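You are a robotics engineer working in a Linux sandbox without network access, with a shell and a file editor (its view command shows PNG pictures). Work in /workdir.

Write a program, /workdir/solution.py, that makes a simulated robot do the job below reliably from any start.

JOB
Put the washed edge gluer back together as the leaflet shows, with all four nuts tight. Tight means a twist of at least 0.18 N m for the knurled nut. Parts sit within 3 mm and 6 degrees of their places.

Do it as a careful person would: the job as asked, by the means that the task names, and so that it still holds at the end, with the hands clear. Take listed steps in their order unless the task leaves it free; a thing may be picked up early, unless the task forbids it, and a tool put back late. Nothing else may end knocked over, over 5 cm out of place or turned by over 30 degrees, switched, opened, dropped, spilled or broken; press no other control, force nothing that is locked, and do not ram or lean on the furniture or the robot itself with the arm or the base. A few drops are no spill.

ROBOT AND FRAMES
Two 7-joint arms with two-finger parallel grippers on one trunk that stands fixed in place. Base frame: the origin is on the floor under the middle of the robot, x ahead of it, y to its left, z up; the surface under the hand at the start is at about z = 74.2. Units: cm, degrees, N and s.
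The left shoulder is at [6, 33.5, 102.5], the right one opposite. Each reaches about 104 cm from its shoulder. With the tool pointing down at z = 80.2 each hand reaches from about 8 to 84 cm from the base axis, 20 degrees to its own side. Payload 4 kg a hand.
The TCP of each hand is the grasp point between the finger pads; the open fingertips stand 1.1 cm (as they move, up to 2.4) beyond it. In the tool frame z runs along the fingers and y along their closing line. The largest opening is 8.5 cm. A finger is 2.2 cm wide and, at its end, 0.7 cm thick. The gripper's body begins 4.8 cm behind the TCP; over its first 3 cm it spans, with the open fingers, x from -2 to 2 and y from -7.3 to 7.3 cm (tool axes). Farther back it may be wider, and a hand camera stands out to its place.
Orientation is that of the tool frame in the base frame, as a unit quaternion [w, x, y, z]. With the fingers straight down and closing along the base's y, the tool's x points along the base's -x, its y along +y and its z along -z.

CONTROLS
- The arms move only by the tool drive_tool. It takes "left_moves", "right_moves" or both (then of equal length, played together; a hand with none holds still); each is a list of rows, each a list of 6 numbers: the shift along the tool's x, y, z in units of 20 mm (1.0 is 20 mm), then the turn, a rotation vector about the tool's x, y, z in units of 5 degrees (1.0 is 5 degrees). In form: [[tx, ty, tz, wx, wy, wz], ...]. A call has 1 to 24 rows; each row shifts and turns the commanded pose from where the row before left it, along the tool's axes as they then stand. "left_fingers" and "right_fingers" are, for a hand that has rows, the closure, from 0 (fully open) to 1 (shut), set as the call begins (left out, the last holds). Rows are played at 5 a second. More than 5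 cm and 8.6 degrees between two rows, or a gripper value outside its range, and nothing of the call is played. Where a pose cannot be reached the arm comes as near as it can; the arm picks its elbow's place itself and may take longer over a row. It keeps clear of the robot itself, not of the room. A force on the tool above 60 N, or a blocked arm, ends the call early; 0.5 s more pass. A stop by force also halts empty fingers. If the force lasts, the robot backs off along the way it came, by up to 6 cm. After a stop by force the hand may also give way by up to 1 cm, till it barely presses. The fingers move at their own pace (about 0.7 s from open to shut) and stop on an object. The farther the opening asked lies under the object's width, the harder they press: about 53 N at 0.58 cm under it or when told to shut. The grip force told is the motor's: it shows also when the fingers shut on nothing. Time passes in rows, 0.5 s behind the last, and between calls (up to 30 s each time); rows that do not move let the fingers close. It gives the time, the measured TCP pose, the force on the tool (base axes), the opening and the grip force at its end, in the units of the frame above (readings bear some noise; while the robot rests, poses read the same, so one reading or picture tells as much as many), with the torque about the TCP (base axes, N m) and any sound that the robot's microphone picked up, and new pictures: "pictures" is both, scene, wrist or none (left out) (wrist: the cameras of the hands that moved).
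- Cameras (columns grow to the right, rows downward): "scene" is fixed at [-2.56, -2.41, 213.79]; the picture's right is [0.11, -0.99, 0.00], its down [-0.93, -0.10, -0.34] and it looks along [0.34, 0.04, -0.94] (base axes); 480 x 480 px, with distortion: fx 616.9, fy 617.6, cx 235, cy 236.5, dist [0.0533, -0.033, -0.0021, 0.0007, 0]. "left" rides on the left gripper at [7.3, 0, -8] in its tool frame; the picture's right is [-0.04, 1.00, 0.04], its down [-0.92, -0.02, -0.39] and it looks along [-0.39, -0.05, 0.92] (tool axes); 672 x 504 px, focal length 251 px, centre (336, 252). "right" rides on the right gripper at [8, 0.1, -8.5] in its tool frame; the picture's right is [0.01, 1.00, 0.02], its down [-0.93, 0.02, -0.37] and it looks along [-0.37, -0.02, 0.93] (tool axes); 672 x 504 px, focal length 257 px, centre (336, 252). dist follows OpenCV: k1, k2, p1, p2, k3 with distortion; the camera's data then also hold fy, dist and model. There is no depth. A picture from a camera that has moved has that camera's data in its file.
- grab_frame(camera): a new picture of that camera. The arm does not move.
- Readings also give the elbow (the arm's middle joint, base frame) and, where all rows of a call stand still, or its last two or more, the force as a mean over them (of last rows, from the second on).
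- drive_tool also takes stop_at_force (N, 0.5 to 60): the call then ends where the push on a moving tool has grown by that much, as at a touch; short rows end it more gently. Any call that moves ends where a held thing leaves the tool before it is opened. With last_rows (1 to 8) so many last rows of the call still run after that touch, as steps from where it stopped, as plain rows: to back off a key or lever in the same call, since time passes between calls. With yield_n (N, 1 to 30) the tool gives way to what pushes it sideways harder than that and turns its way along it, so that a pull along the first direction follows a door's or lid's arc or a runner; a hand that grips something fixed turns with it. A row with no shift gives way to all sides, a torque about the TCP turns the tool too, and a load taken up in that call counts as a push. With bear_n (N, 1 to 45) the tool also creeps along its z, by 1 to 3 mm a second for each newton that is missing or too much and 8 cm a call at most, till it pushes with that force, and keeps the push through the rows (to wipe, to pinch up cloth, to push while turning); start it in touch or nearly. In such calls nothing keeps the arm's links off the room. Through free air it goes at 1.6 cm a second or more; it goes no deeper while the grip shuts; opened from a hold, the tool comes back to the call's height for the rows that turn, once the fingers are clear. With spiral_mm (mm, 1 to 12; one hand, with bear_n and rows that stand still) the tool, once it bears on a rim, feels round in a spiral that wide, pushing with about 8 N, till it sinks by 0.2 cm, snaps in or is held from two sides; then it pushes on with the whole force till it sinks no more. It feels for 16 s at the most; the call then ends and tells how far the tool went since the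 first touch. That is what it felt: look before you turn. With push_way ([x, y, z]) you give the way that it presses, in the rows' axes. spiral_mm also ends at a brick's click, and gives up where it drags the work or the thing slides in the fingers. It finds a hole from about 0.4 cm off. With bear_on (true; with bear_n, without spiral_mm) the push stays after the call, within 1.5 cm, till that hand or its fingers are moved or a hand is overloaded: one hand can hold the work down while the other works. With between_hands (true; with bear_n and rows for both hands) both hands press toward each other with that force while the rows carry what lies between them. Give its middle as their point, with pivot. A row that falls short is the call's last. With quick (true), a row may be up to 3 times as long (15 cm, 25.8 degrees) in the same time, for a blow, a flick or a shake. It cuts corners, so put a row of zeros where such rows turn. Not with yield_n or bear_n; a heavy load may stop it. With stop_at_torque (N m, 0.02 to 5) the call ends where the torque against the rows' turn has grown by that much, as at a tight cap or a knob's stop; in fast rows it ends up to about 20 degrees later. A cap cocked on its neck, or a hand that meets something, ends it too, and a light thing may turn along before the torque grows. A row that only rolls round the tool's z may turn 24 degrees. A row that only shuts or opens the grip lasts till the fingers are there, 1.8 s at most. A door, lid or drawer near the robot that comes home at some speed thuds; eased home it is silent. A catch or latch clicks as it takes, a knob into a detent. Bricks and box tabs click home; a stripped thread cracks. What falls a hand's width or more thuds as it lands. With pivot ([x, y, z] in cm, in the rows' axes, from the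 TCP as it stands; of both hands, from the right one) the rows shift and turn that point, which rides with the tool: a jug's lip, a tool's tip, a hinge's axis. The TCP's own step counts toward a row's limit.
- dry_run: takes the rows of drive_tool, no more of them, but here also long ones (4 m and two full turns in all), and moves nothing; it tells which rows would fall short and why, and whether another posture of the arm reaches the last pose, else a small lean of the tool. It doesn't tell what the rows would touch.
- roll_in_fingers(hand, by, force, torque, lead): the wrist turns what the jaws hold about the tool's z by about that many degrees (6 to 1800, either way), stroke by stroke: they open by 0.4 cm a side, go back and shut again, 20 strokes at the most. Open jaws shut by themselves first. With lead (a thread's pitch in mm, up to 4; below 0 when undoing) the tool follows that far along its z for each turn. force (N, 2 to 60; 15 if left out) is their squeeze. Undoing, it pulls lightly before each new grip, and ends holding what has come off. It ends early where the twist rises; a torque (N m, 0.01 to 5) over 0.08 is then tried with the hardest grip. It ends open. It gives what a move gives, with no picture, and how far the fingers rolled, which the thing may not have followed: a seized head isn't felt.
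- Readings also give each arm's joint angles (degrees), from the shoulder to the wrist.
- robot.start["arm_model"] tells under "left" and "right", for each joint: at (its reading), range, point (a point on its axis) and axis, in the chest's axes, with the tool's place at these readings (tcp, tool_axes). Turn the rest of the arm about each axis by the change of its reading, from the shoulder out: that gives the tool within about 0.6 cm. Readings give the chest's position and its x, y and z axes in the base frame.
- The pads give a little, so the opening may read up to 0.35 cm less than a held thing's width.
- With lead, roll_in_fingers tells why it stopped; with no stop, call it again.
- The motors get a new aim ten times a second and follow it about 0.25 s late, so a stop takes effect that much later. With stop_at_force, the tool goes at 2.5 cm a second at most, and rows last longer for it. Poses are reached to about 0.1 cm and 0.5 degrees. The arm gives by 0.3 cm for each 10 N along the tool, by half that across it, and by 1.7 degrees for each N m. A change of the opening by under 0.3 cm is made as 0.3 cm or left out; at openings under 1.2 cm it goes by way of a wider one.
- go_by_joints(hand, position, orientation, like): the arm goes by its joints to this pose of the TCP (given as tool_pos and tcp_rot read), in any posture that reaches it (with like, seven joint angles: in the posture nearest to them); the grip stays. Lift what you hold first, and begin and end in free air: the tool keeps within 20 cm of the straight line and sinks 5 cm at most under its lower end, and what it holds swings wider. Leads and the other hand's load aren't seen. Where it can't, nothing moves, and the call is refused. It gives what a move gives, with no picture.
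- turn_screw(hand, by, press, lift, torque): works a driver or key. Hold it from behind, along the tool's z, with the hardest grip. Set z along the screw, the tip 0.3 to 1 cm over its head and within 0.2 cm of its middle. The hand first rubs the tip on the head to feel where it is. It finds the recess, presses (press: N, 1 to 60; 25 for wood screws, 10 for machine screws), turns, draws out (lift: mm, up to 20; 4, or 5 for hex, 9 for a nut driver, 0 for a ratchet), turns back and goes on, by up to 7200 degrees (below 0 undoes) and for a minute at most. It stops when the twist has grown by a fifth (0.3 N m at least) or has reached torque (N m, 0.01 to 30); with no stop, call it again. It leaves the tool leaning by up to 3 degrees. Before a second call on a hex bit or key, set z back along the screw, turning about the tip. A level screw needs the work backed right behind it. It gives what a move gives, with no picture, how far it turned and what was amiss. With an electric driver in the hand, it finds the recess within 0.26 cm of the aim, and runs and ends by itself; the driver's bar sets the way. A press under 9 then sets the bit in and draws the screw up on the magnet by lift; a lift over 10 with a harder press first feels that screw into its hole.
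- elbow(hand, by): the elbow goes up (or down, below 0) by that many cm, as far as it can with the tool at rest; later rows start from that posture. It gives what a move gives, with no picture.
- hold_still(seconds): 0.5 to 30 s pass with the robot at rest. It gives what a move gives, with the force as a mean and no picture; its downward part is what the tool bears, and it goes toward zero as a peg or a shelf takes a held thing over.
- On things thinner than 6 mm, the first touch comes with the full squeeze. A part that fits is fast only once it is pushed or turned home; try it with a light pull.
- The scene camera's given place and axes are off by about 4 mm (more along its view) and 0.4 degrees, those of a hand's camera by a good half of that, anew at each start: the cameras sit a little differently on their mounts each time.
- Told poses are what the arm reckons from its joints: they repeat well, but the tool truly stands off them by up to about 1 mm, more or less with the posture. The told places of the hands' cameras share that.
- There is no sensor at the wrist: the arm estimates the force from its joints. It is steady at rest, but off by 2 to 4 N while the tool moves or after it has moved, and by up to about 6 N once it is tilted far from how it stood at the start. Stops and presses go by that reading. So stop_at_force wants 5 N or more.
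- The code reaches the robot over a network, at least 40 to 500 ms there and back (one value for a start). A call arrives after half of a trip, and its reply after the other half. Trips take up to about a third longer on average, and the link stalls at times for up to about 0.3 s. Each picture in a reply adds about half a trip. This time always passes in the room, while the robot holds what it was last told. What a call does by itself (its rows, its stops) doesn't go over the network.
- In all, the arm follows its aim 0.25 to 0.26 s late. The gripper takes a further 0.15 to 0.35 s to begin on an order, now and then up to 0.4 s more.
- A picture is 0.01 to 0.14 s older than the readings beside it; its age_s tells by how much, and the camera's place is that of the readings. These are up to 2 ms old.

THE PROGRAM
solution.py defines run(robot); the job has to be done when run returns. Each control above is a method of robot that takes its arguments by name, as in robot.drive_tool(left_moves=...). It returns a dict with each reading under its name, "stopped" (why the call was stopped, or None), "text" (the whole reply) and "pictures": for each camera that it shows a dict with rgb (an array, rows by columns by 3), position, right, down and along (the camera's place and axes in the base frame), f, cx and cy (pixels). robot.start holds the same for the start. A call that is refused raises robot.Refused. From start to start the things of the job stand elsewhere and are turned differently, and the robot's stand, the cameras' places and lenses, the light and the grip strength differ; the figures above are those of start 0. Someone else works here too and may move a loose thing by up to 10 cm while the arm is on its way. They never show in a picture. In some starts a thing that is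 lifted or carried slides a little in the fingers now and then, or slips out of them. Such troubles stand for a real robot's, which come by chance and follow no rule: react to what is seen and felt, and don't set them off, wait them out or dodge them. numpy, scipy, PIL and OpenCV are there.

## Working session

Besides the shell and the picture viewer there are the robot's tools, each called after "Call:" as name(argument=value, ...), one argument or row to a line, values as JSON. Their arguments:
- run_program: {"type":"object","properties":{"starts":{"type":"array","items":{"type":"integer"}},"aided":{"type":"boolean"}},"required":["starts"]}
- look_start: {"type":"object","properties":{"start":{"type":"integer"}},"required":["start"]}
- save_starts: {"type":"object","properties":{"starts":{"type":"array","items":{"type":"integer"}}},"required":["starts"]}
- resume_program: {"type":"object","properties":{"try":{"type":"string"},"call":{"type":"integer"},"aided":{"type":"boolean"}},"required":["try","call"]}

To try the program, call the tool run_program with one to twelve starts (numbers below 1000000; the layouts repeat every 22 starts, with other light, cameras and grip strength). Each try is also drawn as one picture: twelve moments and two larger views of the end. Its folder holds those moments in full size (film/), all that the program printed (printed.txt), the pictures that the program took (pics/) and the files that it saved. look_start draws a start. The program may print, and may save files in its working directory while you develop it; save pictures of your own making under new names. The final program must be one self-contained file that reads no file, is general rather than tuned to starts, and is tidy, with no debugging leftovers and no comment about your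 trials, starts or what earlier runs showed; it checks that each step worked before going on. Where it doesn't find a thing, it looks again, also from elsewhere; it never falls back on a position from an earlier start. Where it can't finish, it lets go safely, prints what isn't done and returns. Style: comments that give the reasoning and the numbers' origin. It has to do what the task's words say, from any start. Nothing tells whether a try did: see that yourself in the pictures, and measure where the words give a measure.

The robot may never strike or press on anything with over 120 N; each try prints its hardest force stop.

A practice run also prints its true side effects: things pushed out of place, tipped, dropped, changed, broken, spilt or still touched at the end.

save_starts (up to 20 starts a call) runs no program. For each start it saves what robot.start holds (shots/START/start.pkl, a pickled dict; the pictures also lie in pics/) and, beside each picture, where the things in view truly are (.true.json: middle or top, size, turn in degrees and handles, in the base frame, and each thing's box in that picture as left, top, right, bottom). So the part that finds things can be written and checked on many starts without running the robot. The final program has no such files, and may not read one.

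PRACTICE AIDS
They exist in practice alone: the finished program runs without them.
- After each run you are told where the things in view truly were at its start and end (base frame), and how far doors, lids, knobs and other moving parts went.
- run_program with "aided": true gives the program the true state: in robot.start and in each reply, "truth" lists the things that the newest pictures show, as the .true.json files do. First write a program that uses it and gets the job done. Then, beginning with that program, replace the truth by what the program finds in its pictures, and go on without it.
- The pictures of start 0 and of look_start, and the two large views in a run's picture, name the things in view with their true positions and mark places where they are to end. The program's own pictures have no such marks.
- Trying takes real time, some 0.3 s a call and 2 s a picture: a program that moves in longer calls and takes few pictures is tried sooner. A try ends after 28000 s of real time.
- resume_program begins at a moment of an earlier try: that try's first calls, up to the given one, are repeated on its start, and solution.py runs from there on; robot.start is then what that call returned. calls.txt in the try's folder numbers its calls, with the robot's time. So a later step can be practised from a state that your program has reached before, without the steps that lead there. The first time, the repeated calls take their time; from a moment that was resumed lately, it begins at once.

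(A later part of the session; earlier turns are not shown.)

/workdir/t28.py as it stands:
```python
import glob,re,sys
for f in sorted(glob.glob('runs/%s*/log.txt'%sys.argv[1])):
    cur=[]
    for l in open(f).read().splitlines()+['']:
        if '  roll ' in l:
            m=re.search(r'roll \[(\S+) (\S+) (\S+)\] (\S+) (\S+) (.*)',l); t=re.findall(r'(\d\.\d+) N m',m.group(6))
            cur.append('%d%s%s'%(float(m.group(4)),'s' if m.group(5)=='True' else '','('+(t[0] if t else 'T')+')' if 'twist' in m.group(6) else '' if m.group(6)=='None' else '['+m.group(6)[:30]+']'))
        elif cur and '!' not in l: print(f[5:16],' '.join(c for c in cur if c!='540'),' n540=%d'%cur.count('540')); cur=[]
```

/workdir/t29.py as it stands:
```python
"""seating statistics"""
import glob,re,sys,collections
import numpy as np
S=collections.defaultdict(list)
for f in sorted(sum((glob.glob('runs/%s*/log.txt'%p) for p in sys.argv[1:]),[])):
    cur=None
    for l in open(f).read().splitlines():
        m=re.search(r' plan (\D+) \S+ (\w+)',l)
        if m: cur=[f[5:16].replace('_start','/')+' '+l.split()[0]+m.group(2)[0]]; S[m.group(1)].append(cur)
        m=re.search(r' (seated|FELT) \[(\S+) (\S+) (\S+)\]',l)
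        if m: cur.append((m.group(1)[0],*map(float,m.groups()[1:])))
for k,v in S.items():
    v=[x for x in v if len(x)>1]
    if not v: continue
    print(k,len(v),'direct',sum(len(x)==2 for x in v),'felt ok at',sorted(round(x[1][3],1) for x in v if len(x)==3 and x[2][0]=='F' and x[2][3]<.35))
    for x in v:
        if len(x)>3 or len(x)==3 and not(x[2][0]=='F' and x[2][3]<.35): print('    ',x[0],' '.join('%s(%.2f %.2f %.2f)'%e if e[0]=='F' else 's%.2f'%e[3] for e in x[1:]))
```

Call:
run_program(
  starts=[78,79,80,81,82,83,84,85,86,87],
  aided=true,
)

```text
start 78: the program ran to its end; ended at 1808 s after 429 calls; force stops 0; side effects: none; picture: runs/039_start78/film.png
truly, at the start (base frame, cm): gluer frame middle [58.7, -1.0, 80.2], turned 92.0 degrees; glue pan middle [37.3, 15.7, 76.3], turned 84.0 degrees; glue roller middle [58.8, 21.8, 77.6], turned -172.0 degrees; pressure roller middle [54.6, 31.6, 76.2], turned 85.0 degrees; bearing block middle [71.4, -17.7, 76.6], turned -81.0 degrees; bearing cap middle [46.4, 18.1, 75.5], turned 151.0 degrees; bearing block middle [67.9, -35.2, 76.6], turned 50.0 degrees; bearing cap middle [46.9, -38.1, 75.5], turned 4.0 degrees; glue wiper middle [45.7, 31.9, 75.6], turned 55.0 degrees; feed table middle [41.7, -9.6, 75.2], turned 140.0 degrees; delivery table middle [47.8, -21.3, 75.2], turned 63.0 degrees; side guide middle [61.1, -24.9, 75.7], turned -150.0 degrees; knurled nut middle [52.8, -15.3, 75.4], turned 49.0 degrees; knurled nut middle [58.7, -32.3, 75.4], turned -160.0 degrees; knurled nut middle [37.6, 6.1, 75.4], turned -24.0 degrees; knurled nut middle [43.2, -1.8, 75.4], turned -84.0 degrees
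truly, at the end (base frame, cm): gluer frame middle [58.7, -1.0, 80.2], turned 92.0 degrees; glue pan middle [58.7, -1.0, 77.7], turned -87.0 degrees; glue roller middle [58.7, -0.3, 79.9], turned 93.0 degrees; pressure roller middle [58.7, -1.0, 83.5], turned -88.0 degrees; bearing block middle [58.4, 5.2, 81.7], turned -87.0 degrees; bearing cap middle [58.5, 5.2, 84.2], turned -88.0 degrees; bearing block middle [59.0, -7.3, 81.7], turned 93.0 degrees; bearing cap middle [58.9, -7.4, 84.2], turned 92.0 degrees; glue wiper middle [55.7, -1.2, 80.2], turned 93.0 degrees; feed table middle [64.8, -0.7, 81.6], turned 93.0 degrees; delivery table middle [52.1, -1.2, 81.6], turned 92.0 degrees; side guide middle [66.4, -2.6, 82.9], turned -88.0 degrees; knurled nut middle [61.6, -7.2, 85.5], turned 93.0 degrees; knurled nut middle [56.4, -7.4, 85.5], turned 174.0 degrees; knurled nut middle [61.0, 5.4, 85.5], turned 129.0 degrees; knurled nut middle [55.8, 5.1, 85.5], turned -64.0 degrees
truly, parts that move: small blank side panel turns from 180 (shut) to 0 (open) degrees: -0 at the start, -0 to -0 on the way, -0 at the end
c53 the glue pan did not come up
c429 The gluer is put together and its four nuts are tight.

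start 79: the program ran to its end; ended at 2278 s after 501 calls; force stops 0; side effects: none; picture: runs/039_start79/film.png
truly, at the start (base frame, cm): gluer frame middle [51.4, -0.9, 78.2], turned -101.0 degrees; glue pan middle [46.2, 19.6, 74.6], turned 97.0 degrees; glue roller middle [65.6, 19.2, 76.3], turned -101.0 degrees; pressure roller middle [75.0, 8.6, 74.5], turned 34.0 degrees; bearing block middle [68.5, -6.1, 74.9], turned -81.0 degrees; bearing cap middle [75.5, 0.1, 73.8], turned 7.0 degrees; bearing block middle [70.8, -13.6, 74.9], turned 163.0 degrees; bearing cap middle [60.6, -30.9, 73.8], turned 162.0 degrees; glue wiper middle [65.5, -29.2, 73.9], turned -122.0 degrees; feed table middle [51.6, -26.4, 73.6], turned -100.0 degrees; delivery table middle [47.2, -37.9, 73.6], turned 79.0 degrees; side guide middle [43.3, -31.1, 74.0], turned -120.0 degrees; knurled nut middle [55.1, -19.5, 73.7], turned 124.0 degrees; knurled nut middle [54.5, 22.3, 73.7], turned -50.0 degrees; knurled nut middle [77.9, -21.7, 73.7], turned 82.0 degrees; knurled nut middle [57.5, -43.2, 73.7], turned 81.0 degrees
truly, at the end (base frame, cm): gluer frame middle [51.4, -0.9, 78.2], turned -101.0 degrees; glue pan middle [51.4, -0.9, 75.9], turned 79.0 degrees; glue roller middle [51.3, -1.6, 77.9], turned -101.0 degrees; pressure roller middle [51.4, -0.8, 81.3], turned 79.0 degrees; bearing block middle [50.3, -6.6, 79.6], turned 79.0 degrees; bearing cap middle [52.6, 4.9, 82.0], turned 79.0 degrees; bearing block middle [52.5, 4.9, 79.6], turned -101.0 degrees; bearing cap middle [50.3, -6.6, 82.0], turned -101.0 degrees; glue wiper middle [54.2, -1.5, 78.2], turned -102.0 degrees; feed table middle [45.7, 0.3, 79.5], turned -101.0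 degrees; delivery table middle [57.5, -2.1, 79.5], turned -101.0 degrees; side guide middle [44.8, 2.2, 80.7], turned 79.0 degrees; knurled nut middle [54.9, 4.4, 83.2], turned -25.0 degrees; knurled nut middle [50.2, 5.3, 83.2], turned 175.0 degrees; knurled nut middle [52.6, -7.1, 83.2], turned -80.0 degrees; knurled nut middle [47.9, -6.2, 83.2], turned 116.0 degrees
truly, parts that move: small blank side panel turns from 180 (shut) to 0 (open) degrees: -0 at the start, -0 to -0 on the way, -0 at the end
c74 the glue roller did not come up
c286 the knurled nut did not come up
c501 The gluer is put together and its four nuts are tight.

start 80: the program ran to its end; ended at 2311 s after 598 calls; force stops 0; side effects: none; picture: runs/039_start80/film.png
truly, at the start (base frame, cm): gluer frame middle [61.2, -4.9, 78.2], turned -85.0 degrees; glue pan middle [57.0, 19.5, 74.6], turned 103.0 degrees; glue roller middle [65.5, 22.4, 76.3], turned -102.0 degrees; pressure roller middle [48.5, 33.6, 74.5], turned -33.0 degrees; bearing block middle [55.2, -32.6, 74.9], turned 134.0 degrees; bearing cap middle [45.0, -32.5, 73.9], turned 162.0 degrees; bearing block middle [62.0, -46.5, 74.9], turned 44.0 degrees; bearing cap middle [38.7, -1.0, 73.9], turned 162.0 degrees; glue wiper middle [58.2, 8.8, 73.9], turned 161.0 degrees; feed table middle [40.9, -16.3, 73.6], turned 133.0 degrees; delivery table middle [37.3, -34.0, 73.6], turned -93.0 degrees; side guide middle [50.8, -16.3, 74.0], turned 87.0 degrees; knurled nut middle [65.4, -21.4, 73.8], turned 168.0 degrees; knurled nut middle [70.8, -15.4, 73.8], turned -21.0 degrees; knurled nut middle [47.1, -8.0, 73.8], turned -15.0 degrees; knurled nut middle [37.9, -26.6, 73.8], turned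 -69.0 degrees
truly, at the end (base frame, cm): gluer frame middle [61.3, -4.8, 78.2], turned -85.0 degrees; glue pan middle [61.3, -4.8, 75.9], turned 95.0 degrees; glue roller middle [61.3, -5.6, 77.9], turned -85.0 degrees; pressure roller middle [61.2, -4.8, 81.3], turned 95.0 degrees; bearing block middle [60.7, 1.0, 79.6], turned -85.0 degrees; bearing cap middle [61.7, -10.7, 82.0], turned -85.0 degrees; bearing block middle [61.7, -10.7, 79.6], turned -85.0 degrees; bearing cap middle [60.7, 1.0, 82.0], turned 95.0 degrees; glue wiper middle [64.1, -4.6, 78.2], turned -84.0 degrees; feed table middle [55.5, -5.4, 79.5], turned -85.0 degrees; delivery table middle [67.3, -4.3, 79.5], turned -85.0 degrees; side guide middle [54.1, -3.7, 80.7], turned -85.0 degrees; knurled nut middle [58.3, 0.7, 83.2], turned -58.0 degrees; knurled nut middle [63.1, 1.2, 83.2], turned -28.0 degrees; knurled nut middle [59.4, -10.9, 83.2], turned 104.0 degrees; knurled nut middle [64.2, -10.4, 83.2], turned -130.0 degrees
c179 stopped (left hand): the held thing left the tool; the comma
c247 stopped (left hand): the held thing left the tool; the comma
c312 the fingers missed the bearing cap
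c598 The gluer is put together and its four nuts are tight.

start 81: the program ran to its end; ended at 2630 s after 660 calls; force stops 0; side effects: none; picture: runs/039_start81/film.png
truly, at the start (base frame, cm): gluer frame middle [57.6, 8.4, 78.1], turned -92.0 degrees; glue pan middle [35.2, 20.0, 74.4], turned -176.0 degrees; glue roller middle [38.4, 31.2, 75.2], turned -13.0 degrees; pressure roller middle [60.2, 27.4, 76.1], turned -89.0 degrees; bearing block middle [36.7, 6.4, 74.7], turned 96.0 degrees; bearing cap middle [57.9, -27.9, 73.7], turned -34.0 degrees; bearing block middle [58.8, -13.3, 74.7], turned -51.0 degrees; bearing cap middle [40.8, 13.8, 73.7], turned -85.0 degrees; glue wiper middle [72.9, -9.6, 73.8], turned -61.0 degrees; feed table middle [36.6, -6.2, 73.4], turned -91.0 degrees; delivery table middle [43.7, -18.8, 73.4], turned -158.0 degrees; side guide middle [66.5, 24.4, 73.9], turned -160.0 degrees; knurled nut middle [47.6, -8.7, 73.6], turned -105.0 degrees; knurled nut middle [40.0, -34.4, 73.6], turned 4.0 degrees; knurled nut middle [65.7, -8.1, 73.6], turned 68.0 degrees; knurled nut middle [76.6, -28.1, 73.6], turned 179.0 degrees
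truly, at the end (base frame, cm): gluer frame middle [57.6, 8.5, 78.1], turned -92.0 degrees; glue pan middle [57.7, 8.4, 75.7], turned 88.0 degrees; glue roller middle [57.6, 7.8, 77.8], turned -92.0 degrees; pressure roller middle [57.6, 8.4, 81.2], turned -92.0 degrees; bearing block middle [57.8, 14.3, 79.5], turned -92.0 degrees; bearing cap middle [57.5, 2.5, 81.9], turned 88.0 degrees; bearing block middle [57.5, 2.6, 79.5], turned 88.0 degrees; bearing cap middle [57.8, 14.4, 81.9], turned -92.0 degrees; glue wiper middle [60.5, 8.4, 78.1], turned -92.0 degrees; feed table middle [51.9, 8.6, 79.4], turned -92.0 degrees; delivery table middle [63.8, 8.3, 79.4], turned -92.0 degrees; side guide middle [50.7, 10.5, 80.6], turned 88.0 degrees; knurled nut middle [55.0, 2.6, 83.1], turned 165.0 degrees; knurled nut middle [59.9, 2.5, 83.1], turned 115.0 degrees; knurled nut middle [60.2, 14.3, 83.1], turned 17.0 degrees; knurled nut middle [55.4, 14.4, 83.1], turned 90.0 degrees
c73 the glue roller did not come up
c124 stopped (right hand): the held thing left the tool; the comm
c153 the glue wiper did not come up
c418 stopped in row 5 (right hand): the held thing left the tool;
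c660 The gluer is put together and its four nuts are tight.

start 82: the program ran to its end; ended at 1666 s after 396 calls; force stops 0; side effects: none; picture: runs/039_start82/film.png
truly, at the start (base frame, cm): gluer frame middle [52.3, -3.0, 79.8], turned -97.0 degrees; glue pan middle [38.1, 11.0, 76.1], turned 173.0 degrees; glue roller middle [61.2, 19.1, 77.3], turned -120.0 degrees; pressure roller middle [34.4, 25.2, 76.0], turned 157.0 degrees; bearing block middle [31.9, 1.3, 76.5], turned 39.0 degrees; bearing cap middle [60.2, -36.2, 75.4], turned 141.0 degrees; bearing block middle [57.5, -21.6, 76.5], turned -45.0 degrees; bearing cap middle [42.6, -34.3, 75.4], turned 129.0 degrees; glue wiper middle [32.8, 21.4, 75.5], turned 7.0 degrees; feed table middle [38.3, -48.5, 75.1], turned -13.0 degrees; delivery table middle [44.5, -17.9, 75.1], turned -140.0 degrees; side guide middle [45.7, 15.9, 75.6], turned -67.0 degrees; knurled nut middle [65.4, -5.8, 75.3], turned 84.0 degrees; knurled nut middle [45.7, -28.6, 75.3], turned -75.0 degrees; knurled nut middle [34.1, -16.4, 75.3], turned -61.0 degrees; knurled nut middle [33.6, -27.3, 75.3], turned 156.0 degrees
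truly, at the end (base frame, cm): gluer frame middle [52.2, -2.9, 79.8], turned -97.0 degrees; glue pan middle [52.3, -2.9, 77.5], turned -97.0 degrees; glue roller middle [52.2, -3.6, 79.5], turned -97.0 degrees; pressure roller middle [52.3, -2.9, 83.0], turned 83.0 degrees; bearing block middle [51.6, -8.8, 81.3], turned 83.0 degrees; bearing cap middle [51.5, -8.8, 83.6], turned -97.0 degrees; bearing block middle [53.0, 3.0, 81.3], turned 82.0 degrees; bearing cap middle [52.9, 3.0, 83.6], turned 83.0 degrees; glue wiper middle [55.1, -3.3, 79.8], turned -97.0 degrees; feed table middle [46.4, -2.2, 81.1], turned -97.0 degrees; delivery table middle [58.4, -3.7, 81.1], turned -97.0 degrees; side guide middle [45.4, -0.3, 82.4], turned 83.0 degrees; knurled nut middle [49.1, -8.5, 84.9], turned -115.0 degrees; knurled nut middle [55.4, 2.7, 84.9], turned 142.0 degrees; knurled nut middle [54.0, -9.1, 84.9], turned -136.0 degrees; knurled nut middle [50.5, 3.3, 84.9], turned 67.0 degrees
truly, parts that move: small blank side panel turns from 180 (shut) to 0 (open) degrees: -0 at the start, -0 to -0 on the way, -0 at the end
c396 The gluer is put together and its four nuts are tight.

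start 83: the simulator could not run this start; take another

start 84: the program ran to its end; ended at 2000 s after 446 calls; force stops 0; side effects: none; picture: runs/039_start84/film.png
truly, at the start (base frame, cm): gluer frame middle [63.9, 1.4, 78.7], turned -72.0 degrees; glue pan middle [44.4, 0.0, 74.9], turned -84.0 degrees; glue roller middle [44.0, 17.4, 75.7], turned 176.0 degrees; pressure roller middle [51.8, 36.8, 74.8], turned -55.0 degrees; bearing block middle [42.8, -15.1, 75.2], turned -75.0 degrees; bearing cap middle [48.3, 25.0, 74.1], turned 80.0 degrees; bearing block middle [67.5, -28.4, 75.2], turned -80.0 degrees; bearing cap middle [62.6, -34.7, 74.1], turned -99.0 degrees; glue wiper middle [75.9, -25.3, 74.2], turned 112.0 degrees; feed table middle [47.3, -38.9, 73.8], turned 151.0 degrees; delivery table middle [48.4, -24.7, 73.8], turned -86.0 degrees; side guide middle [61.0, -39.1, 74.3], turned 94.0 degrees; knurled nut middle [71.0, -17.8, 74.0], turned 38.0 degrees; knurled nut middle [42.1, 33.7, 74.0], turned 144.0 degrees; knurled nut middle [60.3, -24.2, 74.0], turned 79.0 degrees; knurled nut middle [65.4, -18.4, 74.0], turned 97.0 degrees
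truly, at the end (base frame, cm): gluer frame middle [63.9, 1.4, 78.7], turned -72.0 degrees; glue pan middle [63.9, 1.5, 76.2], turned -72.0 degrees; glue roller middle [64.1, 0.8, 78.3], turned -72.0 degrees; pressure roller middle [64.0, 1.4, 81.8], turned -72.0 degrees; bearing block middle [65.8, -4.4, 80.1], turned 108.0 degrees; bearing cap middle [62.0, 7.2, 82.5], turned -72.0 degrees; bearing block middle [62.0, 7.2, 80.1], turned 108.0 degrees; bearing cap middle [65.8, -4.3, 82.5], turned 108.0 degrees; glue wiper middle [66.7, 2.4, 78.6], turned -71.0 degrees; feed table middle [58.3, -0.4, 80.0], turned -72.0 degrees; delivery table middle [69.9, 3.5, 80.0], turned -72.0 degrees; side guide middle [56.4, 0.9, 81.2], turned -72.0 degrees; knurled nut middle [59.6, 6.4, 83.8], turned -146.0 degrees; knurled nut middle [64.4, 8.0, 83.8], turned 39.0 degrees; knurled nut middle [63.4, -5.1, 83.8], turned -21.0 degrees; knurled nut middle [68.2, -3.5, 83.8], turned -87.0 degrees
c95 the fingers missed the glue wiper
c446 The gluer is put together and its four nuts are tight.

start 85: the program ran to its end; ended at 1992 s after 439 calls; force stops 0; side effects: none; picture: runs/039_start85/film.png
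truly, at the start (base frame, cm): gluer frame middle [58.7, 11.9, 78.2], turned -109.0 degrees; glue pan middle [37.0, 26.6, 74.4], turned -97.0 degrees; glue roller middle [62.7, 34.8, 76.2], turned -87.0 degrees; pressure roller middle [48.0, 31.6, 74.4], turned 87.0 degrees; bearing block middle [53.6, -3.3, 74.8], turned 104.0 degrees; bearing cap middle [35.9, 45.9, 73.7], turned 62.0 degrees; bearing block middle [60.4, -31.0, 74.8], turned -94.0 degrees; bearing cap middle [40.1, 5.7, 73.7], turned -170.0 degrees; glue wiper middle [59.9, -11.5, 73.8], turned -141.0 degrees; feed table middle [43.8, -15.8, 73.4], turned 109.0 degrees; delivery table middle [40.1, 18.0, 73.4], turned -67.0 degrees; side guide middle [50.8, -10.5, 73.9], turned -3.0 degrees; knurled nut middle [52.7, -18.2, 73.6], turned 35.0 degrees; knurled nut middle [71.6, -7.1, 73.6], turned -138.0 degrees; knurled nut middle [44.4, -24.9, 73.6], turned -10.0 degrees; knurled nut middle [43.0, 29.9, 73.6], turned 147.0 degrees
truly, at the end (base frame, cm): gluer frame middle [58.7, 11.9, 78.2], turned -109.0 degrees; glue pan middle [58.6, 11.9, 75.8], turned -109.0 degrees; glue roller middle [58.4, 11.2, 77.8], turned -109.0 degrees; pressure roller middle [58.7, 11.9, 81.3], turned 71.0 degrees; bearing block middle [60.7, 17.6, 79.6], turned -109.0 degrees; bearing cap middle [56.7, 6.3, 82.0], turned -109.0 degrees; bearing block middle [56.7, 6.2, 79.6], turned 72.0 degrees; bearing cap middle [60.7, 17.6, 82.0], turned 71.0 degrees; glue wiper middle [61.4, 11.0, 78.2], turned -109.0 degrees; feed table middle [53.1, 13.8, 79.5], turned -109.0 degrees; delivery table middle [64.6, 9.9, 79.5], turned -109.0 degrees; side guide middle [52.4, 15.9, 80.7], turned 72.0 degrees; knurled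 nut middle [59.1, 5.4, 83.3], turned 6.0 degrees; knurled nut middle [62.9, 16.8, 83.3], turned 114.0 degrees; knurled nut middle [54.4, 7.0, 83.3], turned -54.0 degrees; knurled nut middle [58.2, 18.4, 83.3], turned -46.0 degrees
c439 The gluer is put together and its four nuts are tight.

start 86: the program ran to its end; ended at 1619 s after 405 calls; force stops 0; side effects: none; picture: runs/039_start86/film.png
truly, at the start (base frame, cm): gluer frame middle [50.0, 5.7, 78.7], turned -90.0 degrees; glue pan middle [37.2, 23.6, 75.1], turned 109.0 degrees; glue roller middle [46.0, 43.0, 75.8], turned 167.0 degrees; pressure roller middle [49.8, 24.5, 75.0], turned -50.0 degrees; bearing block middle [64.7, -8.0, 75.4], turned -72.0 degrees; bearing cap middle [38.7, -19.1, 74.3], turned 56.0 degrees; bearing block middle [61.5, -30.0, 75.4], turned 71.0 degrees; bearing cap middle [69.7, -26.4, 74.3], turned -138.0 degrees; glue wiper middle [69.8, 0.2, 74.4], turned 73.0 degrees; feed table middle [38.2, -9.1, 74.0], turned -106.0 degrees; delivery table middle [49.2, -9.2, 74.0], turned -176.0 degrees; side guide middle [47.6, -21.7, 74.5], turned -82.0 degrees; knurled nut middle [59.3, -15.2, 74.2], turned 102.0 degrees; knurled nut middle [32.2, 34.1, 74.2], turned -2.0 degrees; knurled nut middle [53.6, -29.9, 74.2], turned -63.0 degrees; knurled nut middle [33.4, -0.6, 74.2], turned 43.0 degrees
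truly, at the end (base frame, cm): gluer frame middle [50.0, 5.7, 78.7], turned -90.0 degrees; glue pan middle [50.1, 5.7, 76.4], turned 90.0 degrees; glue roller middle [50.0, 5.0, 78.4], turned -90.0 degrees; pressure roller middle [50.1, 5.7, 81.8], turned 90.0 degrees; bearing block middle [50.0, -0.2, 80.1], turned -90.0 degrees; bearing cap middle [50.1, -0.2, 82.5], turned -90.0 degrees; bearing block middle [50.1, 11.5, 80.1], turned -90.0 degrees; bearing cap middle [50.1, 11.6, 82.5], turned 89.0 degrees; glue wiper middle [52.9, 5.6, 78.7], turned -90.0 degrees; feed table middle [44.3, 5.7, 80.0], turned -90.0 degrees; delivery table middle [56.1, 5.7, 80.0], turned -90.0 degrees; side guide middle [43.0, 7.5, 81.2], turned 89.0 degrees; knurled nut middle [52.5, -0.2, 83.7], turned -71.0 degrees; knurled nut middle [47.6, 11.6, 83.7], turned -169.0 degrees; knurled nut middle [47.6, -0.2, 83.7], turned -92.0 degrees; knurled nut middle [52.5, 11.6, 83.7], turned -118.0 degrees
c405 The gluer is put together and its four nuts are tight.

start 87: the program ran to its end; ended at 1640 s after 399 calls; force stops 0; side effects: none; picture: runs/039_start87/film.png
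truly, at the start (base frame, cm): gluer frame middle [55.6, 5.4, 78.2], turned -70.0 degrees; glue pan middle [34.0, 32.2, 74.4], turned -49.0 degrees; glue roller middle [47.2, 35.0, 75.2], turned 166.0 degrees; pressure roller middle [62.5, 25.5, 76.2], turned -71.0 degrees; bearing block middle [34.9, -23.1, 74.8], turned -45.0 degrees; bearing cap middle [50.6, -29.7, 73.7], turned -79.0 degrees; bearing block middle [72.3, -30.6, 74.8], turned -136.0 degrees; bearing cap middle [41.5, -6.4, 73.7], turned 164.0 degrees; glue wiper middle [44.1, 24.6, 73.8], turned -67.0 degrees; feed table middle [39.8, -32.8, 73.4], turned 103.0 degrees; delivery table middle [46.7, -15.9, 73.4], turned -140.0 degrees; side guide middle [57.7, -35.8, 73.9], turned -24.0 degrees; knurled nut middle [66.1, -16.7, 73.6], turned -106.0 degrees; knurled nut middle [42.1, 13.0, 73.6], turned -24.0 degrees; knurled nut middle [67.0, -22.3, 73.6], turned 67.0 degrees; knurled nut middle [33.8, 13.4, 73.6], turned 156.0 degrees
truly, at the end (base frame, cm): gluer frame middle [55.6, 5.4, 78.2], turned -70.0 degrees; glue pan middle [55.6, 5.4, 75.8], turned -69.0 degrees; glue roller middle [55.8, 4.8, 77.8], turned -69.0 degrees; pressure roller middle [55.6, 5.5, 81.3], turned -69.0 degrees; bearing block middle [57.7, -0.1, 79.6], turned -70.0 degrees; bearing cap middle [53.5, 11.0, 82.0], turned 111.0 degrees; bearing block middle [53.5, 11.0, 79.6], turned 109.0 degrees; bearing cap middle [57.6, -0.2, 82.0], turned -70.0 degrees; glue wiper middle [58.3, 6.5, 78.2], turned -70.0 degrees; feed table middle [50.1, 3.4, 79.5], turned -69.0 degrees; delivery table middle [61.5, 7.7, 79.5], turned -69.0 degrees; side guide middle [48.3, 4.6, 80.7], turned 110.0 degrees; knurled nut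 middle [55.8, 11.9, 83.3], turned 66.0 degrees; knurled nut middle [51.2, 10.2, 83.3], turned 99.0 degrees; knurled nut middle [60.0, 0.7, 83.3], turned 156.0 degrees; knurled nut middle [55.4, -1.1, 83.3], turned -1.0 degrees
truly, parts that move: small blank side panel turns from 180 (shut) to 0 (open) degrees: -0 at the start, -0 to -0 on the way, -0 at the end
c399 The gluer is put together and its four nuts are tight.
```

```bash
cd /workdir && python ep.py 039; python t29.py 039 | tail -30; python t28.py 039 | tail -45
```

```text
039/78 c53 NAT glue pan did not: STUCK (37,15,t0) ok
039/79 c74 NAT glue roller did : STUCK (66,20,t1) ok
039/79 c286 NAT knurled nut did : STUCK (55,-20,t1) ok
039/80 c179 NAT ped (left hand):: stopped (left hand): the held thing left the tool; (48,-0,t89) (55,19,t0) stopped (left hand): the held thing left the tool; (62,14,t180) (55,13,t90) MISS (42,13,t90) (52,10,t1) ok
039/81 c73 NAT glue roller did : STUCK (38,31,t9) ok
039/81 c124 NAT ped (right hand): stopped (right hand): the held thing left the tool (72,-13,t0) STUCK (72,-12,t90) (64,-35,t90) (67,-32,t91) (67,-20,t0) ok
039/81 c418 NAT ped in row 5 (ri: stopped in row 5 (right hand): the held thing left (48,-9,t1) ok
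039/84 c95 NAT fingers missed t: MISS (77,-34,t0) ok
glue pan 9 direct 9 felt ok at []
glue roller 9 direct 9 felt ok at []
glue wiper 9 direct 8 felt ok at [0.9]
bearing block 18 direct 6 felt ok at [4.4, 4.4, 4.4, 4.5, 4.5, 4.5, 4.5, 4.6, 4.6, 4.6, 4.6, 4.7]
pressure roller 9 direct 9 felt ok at []
bearing cap 18 direct 11 felt ok at [1.0, 1.0, 1.0, 1.1, 1.1, 1.1, 1.1]
delivery table 9 direct 8 felt ok at [0.6]
feed table 9 direct 9 felt ok at []
side guide 9 direct 9 felt ok at []
039_start78 371(T) 1s(T)  n540=3
039_start78 380(T) 1s(T)  n540=3
039_start78 381(T) 1s(T)  n540=3
039_start78 361(T) 1s(T)  n540=3
039_start79 338(T) 2s(T)  n540=4
039_start79 326(T) 1s(T)  n540=4
039_start79 330(T) 1s(T)  n540=4
039_start79 330(T) 1s(T)  n540=4
039_start80 243(T) 2s(T)  n540=3
039_start80 259(T) 2s(T)  n540=3
039_start80 290(T) 1s(T)  n540=3
039_start80 253(T) 2s(T)  n540=3
039_start81 79(T) 11s(T)  n540=3
039_start81 79(T) 1s(T)  n540=3
039_start81 95(T) 1s(T)  n540=3
039_start81 67(T) 2s(T)  n540=3
039_start82 434(T) 14s(T)  n540=3
039_start82 457(T) 10s(T)  n540=3
039_start82 439(T) 1s(T)  n540=3
039_start82 431(T) 1s(T)  n540=3
039_start84 365(T) 1s(T)  n540=4
039_start84 372(T) 2s(T)  n540=4
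039_start84 356(T) 1s(T)  n540=4
039_start84 364(T) 2s(T)  n540=4
039_start85 11(T) 1s(T)  n540=4
039_start85 11(T) 8s(T)  n540=4
039_start85 18(T) 1s(T)  n540=4
039_start85 2(T) 2s(T)  n540=4
039_start86 179(T) 10s(T)  n540=3
039_start86 168(T) 1s(T)  n540=3
039_start86 176(T) 1s(T)  n540=3
039_start86 166(T) 1s(T)  n540=3
039_start87 240(T) 2s(T)  n540=3
039_start87 214(T) 2s(T)  n540=3
039_start87 240(T) 1s(T)  n540=3
039_start87 243(T) 2s(T)  n540=3
```

```bash
cd /workdir; wc -l src/*.py; cat final.py
```

```text
   89 src/10_geom.py
  211 src/20_shapes.py
  170 src/30_kinds.py
  390 src/40_vision.py
  187 src/50_arm.py
  160 src/60_world.py
  138 src/70_plan.py
  395 src/80_job.py
    6 src/90_run.py
 1746 total
"""final.py : the clean build of solution.py"""
import glob,re,dis,builtins,types,ast,sys
s=''.join(open(f).read() for f in sorted(glob.glob('/workdir/src/*.py')))
s=''.join(l for l in s.splitlines(True) if not re.match(r'\s*(log|checkpoint)\(',l)).rstrip()+'\n'
g={'__name__':'builtins'}; c=compile(s,'solution.py','exec'); exec(c,g); bad=set()
def walk(c):
    for i in dis.get_instructions(c):
        if i.opname=='LOAD_GLOBAL' and i.argval not in g and not hasattr(builtins,i.argval): bad.add(i.argval)
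    for k in c.co_consts:
        if isinstance(k,types.CodeType): walk(k)
walk(c)
t=ast.parse(s); names=[n.name for n in ast.walk(t) if isinstance(n,(ast.FunctionDef,ast.ClassDef))]+[n.id for n in ast.walk(t) if isinstance(n,ast.Name) and n.id.isupper()]
loads={n.id for n in ast.walk(t) if isinstance(n,ast.Name) and isinstance(n.ctx,ast.Load)}|{n.attr for n in ast.walk(t) if isinstance(n,ast.Attribute) and isinstance(n.ctx,ast.Load)}
print('undefined',bad,'unused',{n for n in names if n not in loads and n not in('run','__init__')},{n.attr for n in ast.walk(t) if isinstance(n,ast.Attribute) and n.attr not in loads})
for f in ast.walk(t):
    if isinstance(f,ast.FunctionDef):
        st={n.id for n in ast.walk(f) if isinstance(n,ast.Name) and isinstance(n.ctx,ast.Store)}|{a.arg for a in f.args.args}; ld={n.id for n in ast.walk(f) if isinstance(n,ast.Name) and isinstance(n.ctx,ast.Load)}
        if st-ld-{'_','self'}: print('unused in',f.name,st-ld-{'_','self'})
for i,l in enumerate(s.splitlines()):
    if len(l)>120: print('long',i+1,l)
if not sys.argv[1:]: open('/workdir/solution.py','w').write(s); print('written',len(s.splitlines()),'lines')
```

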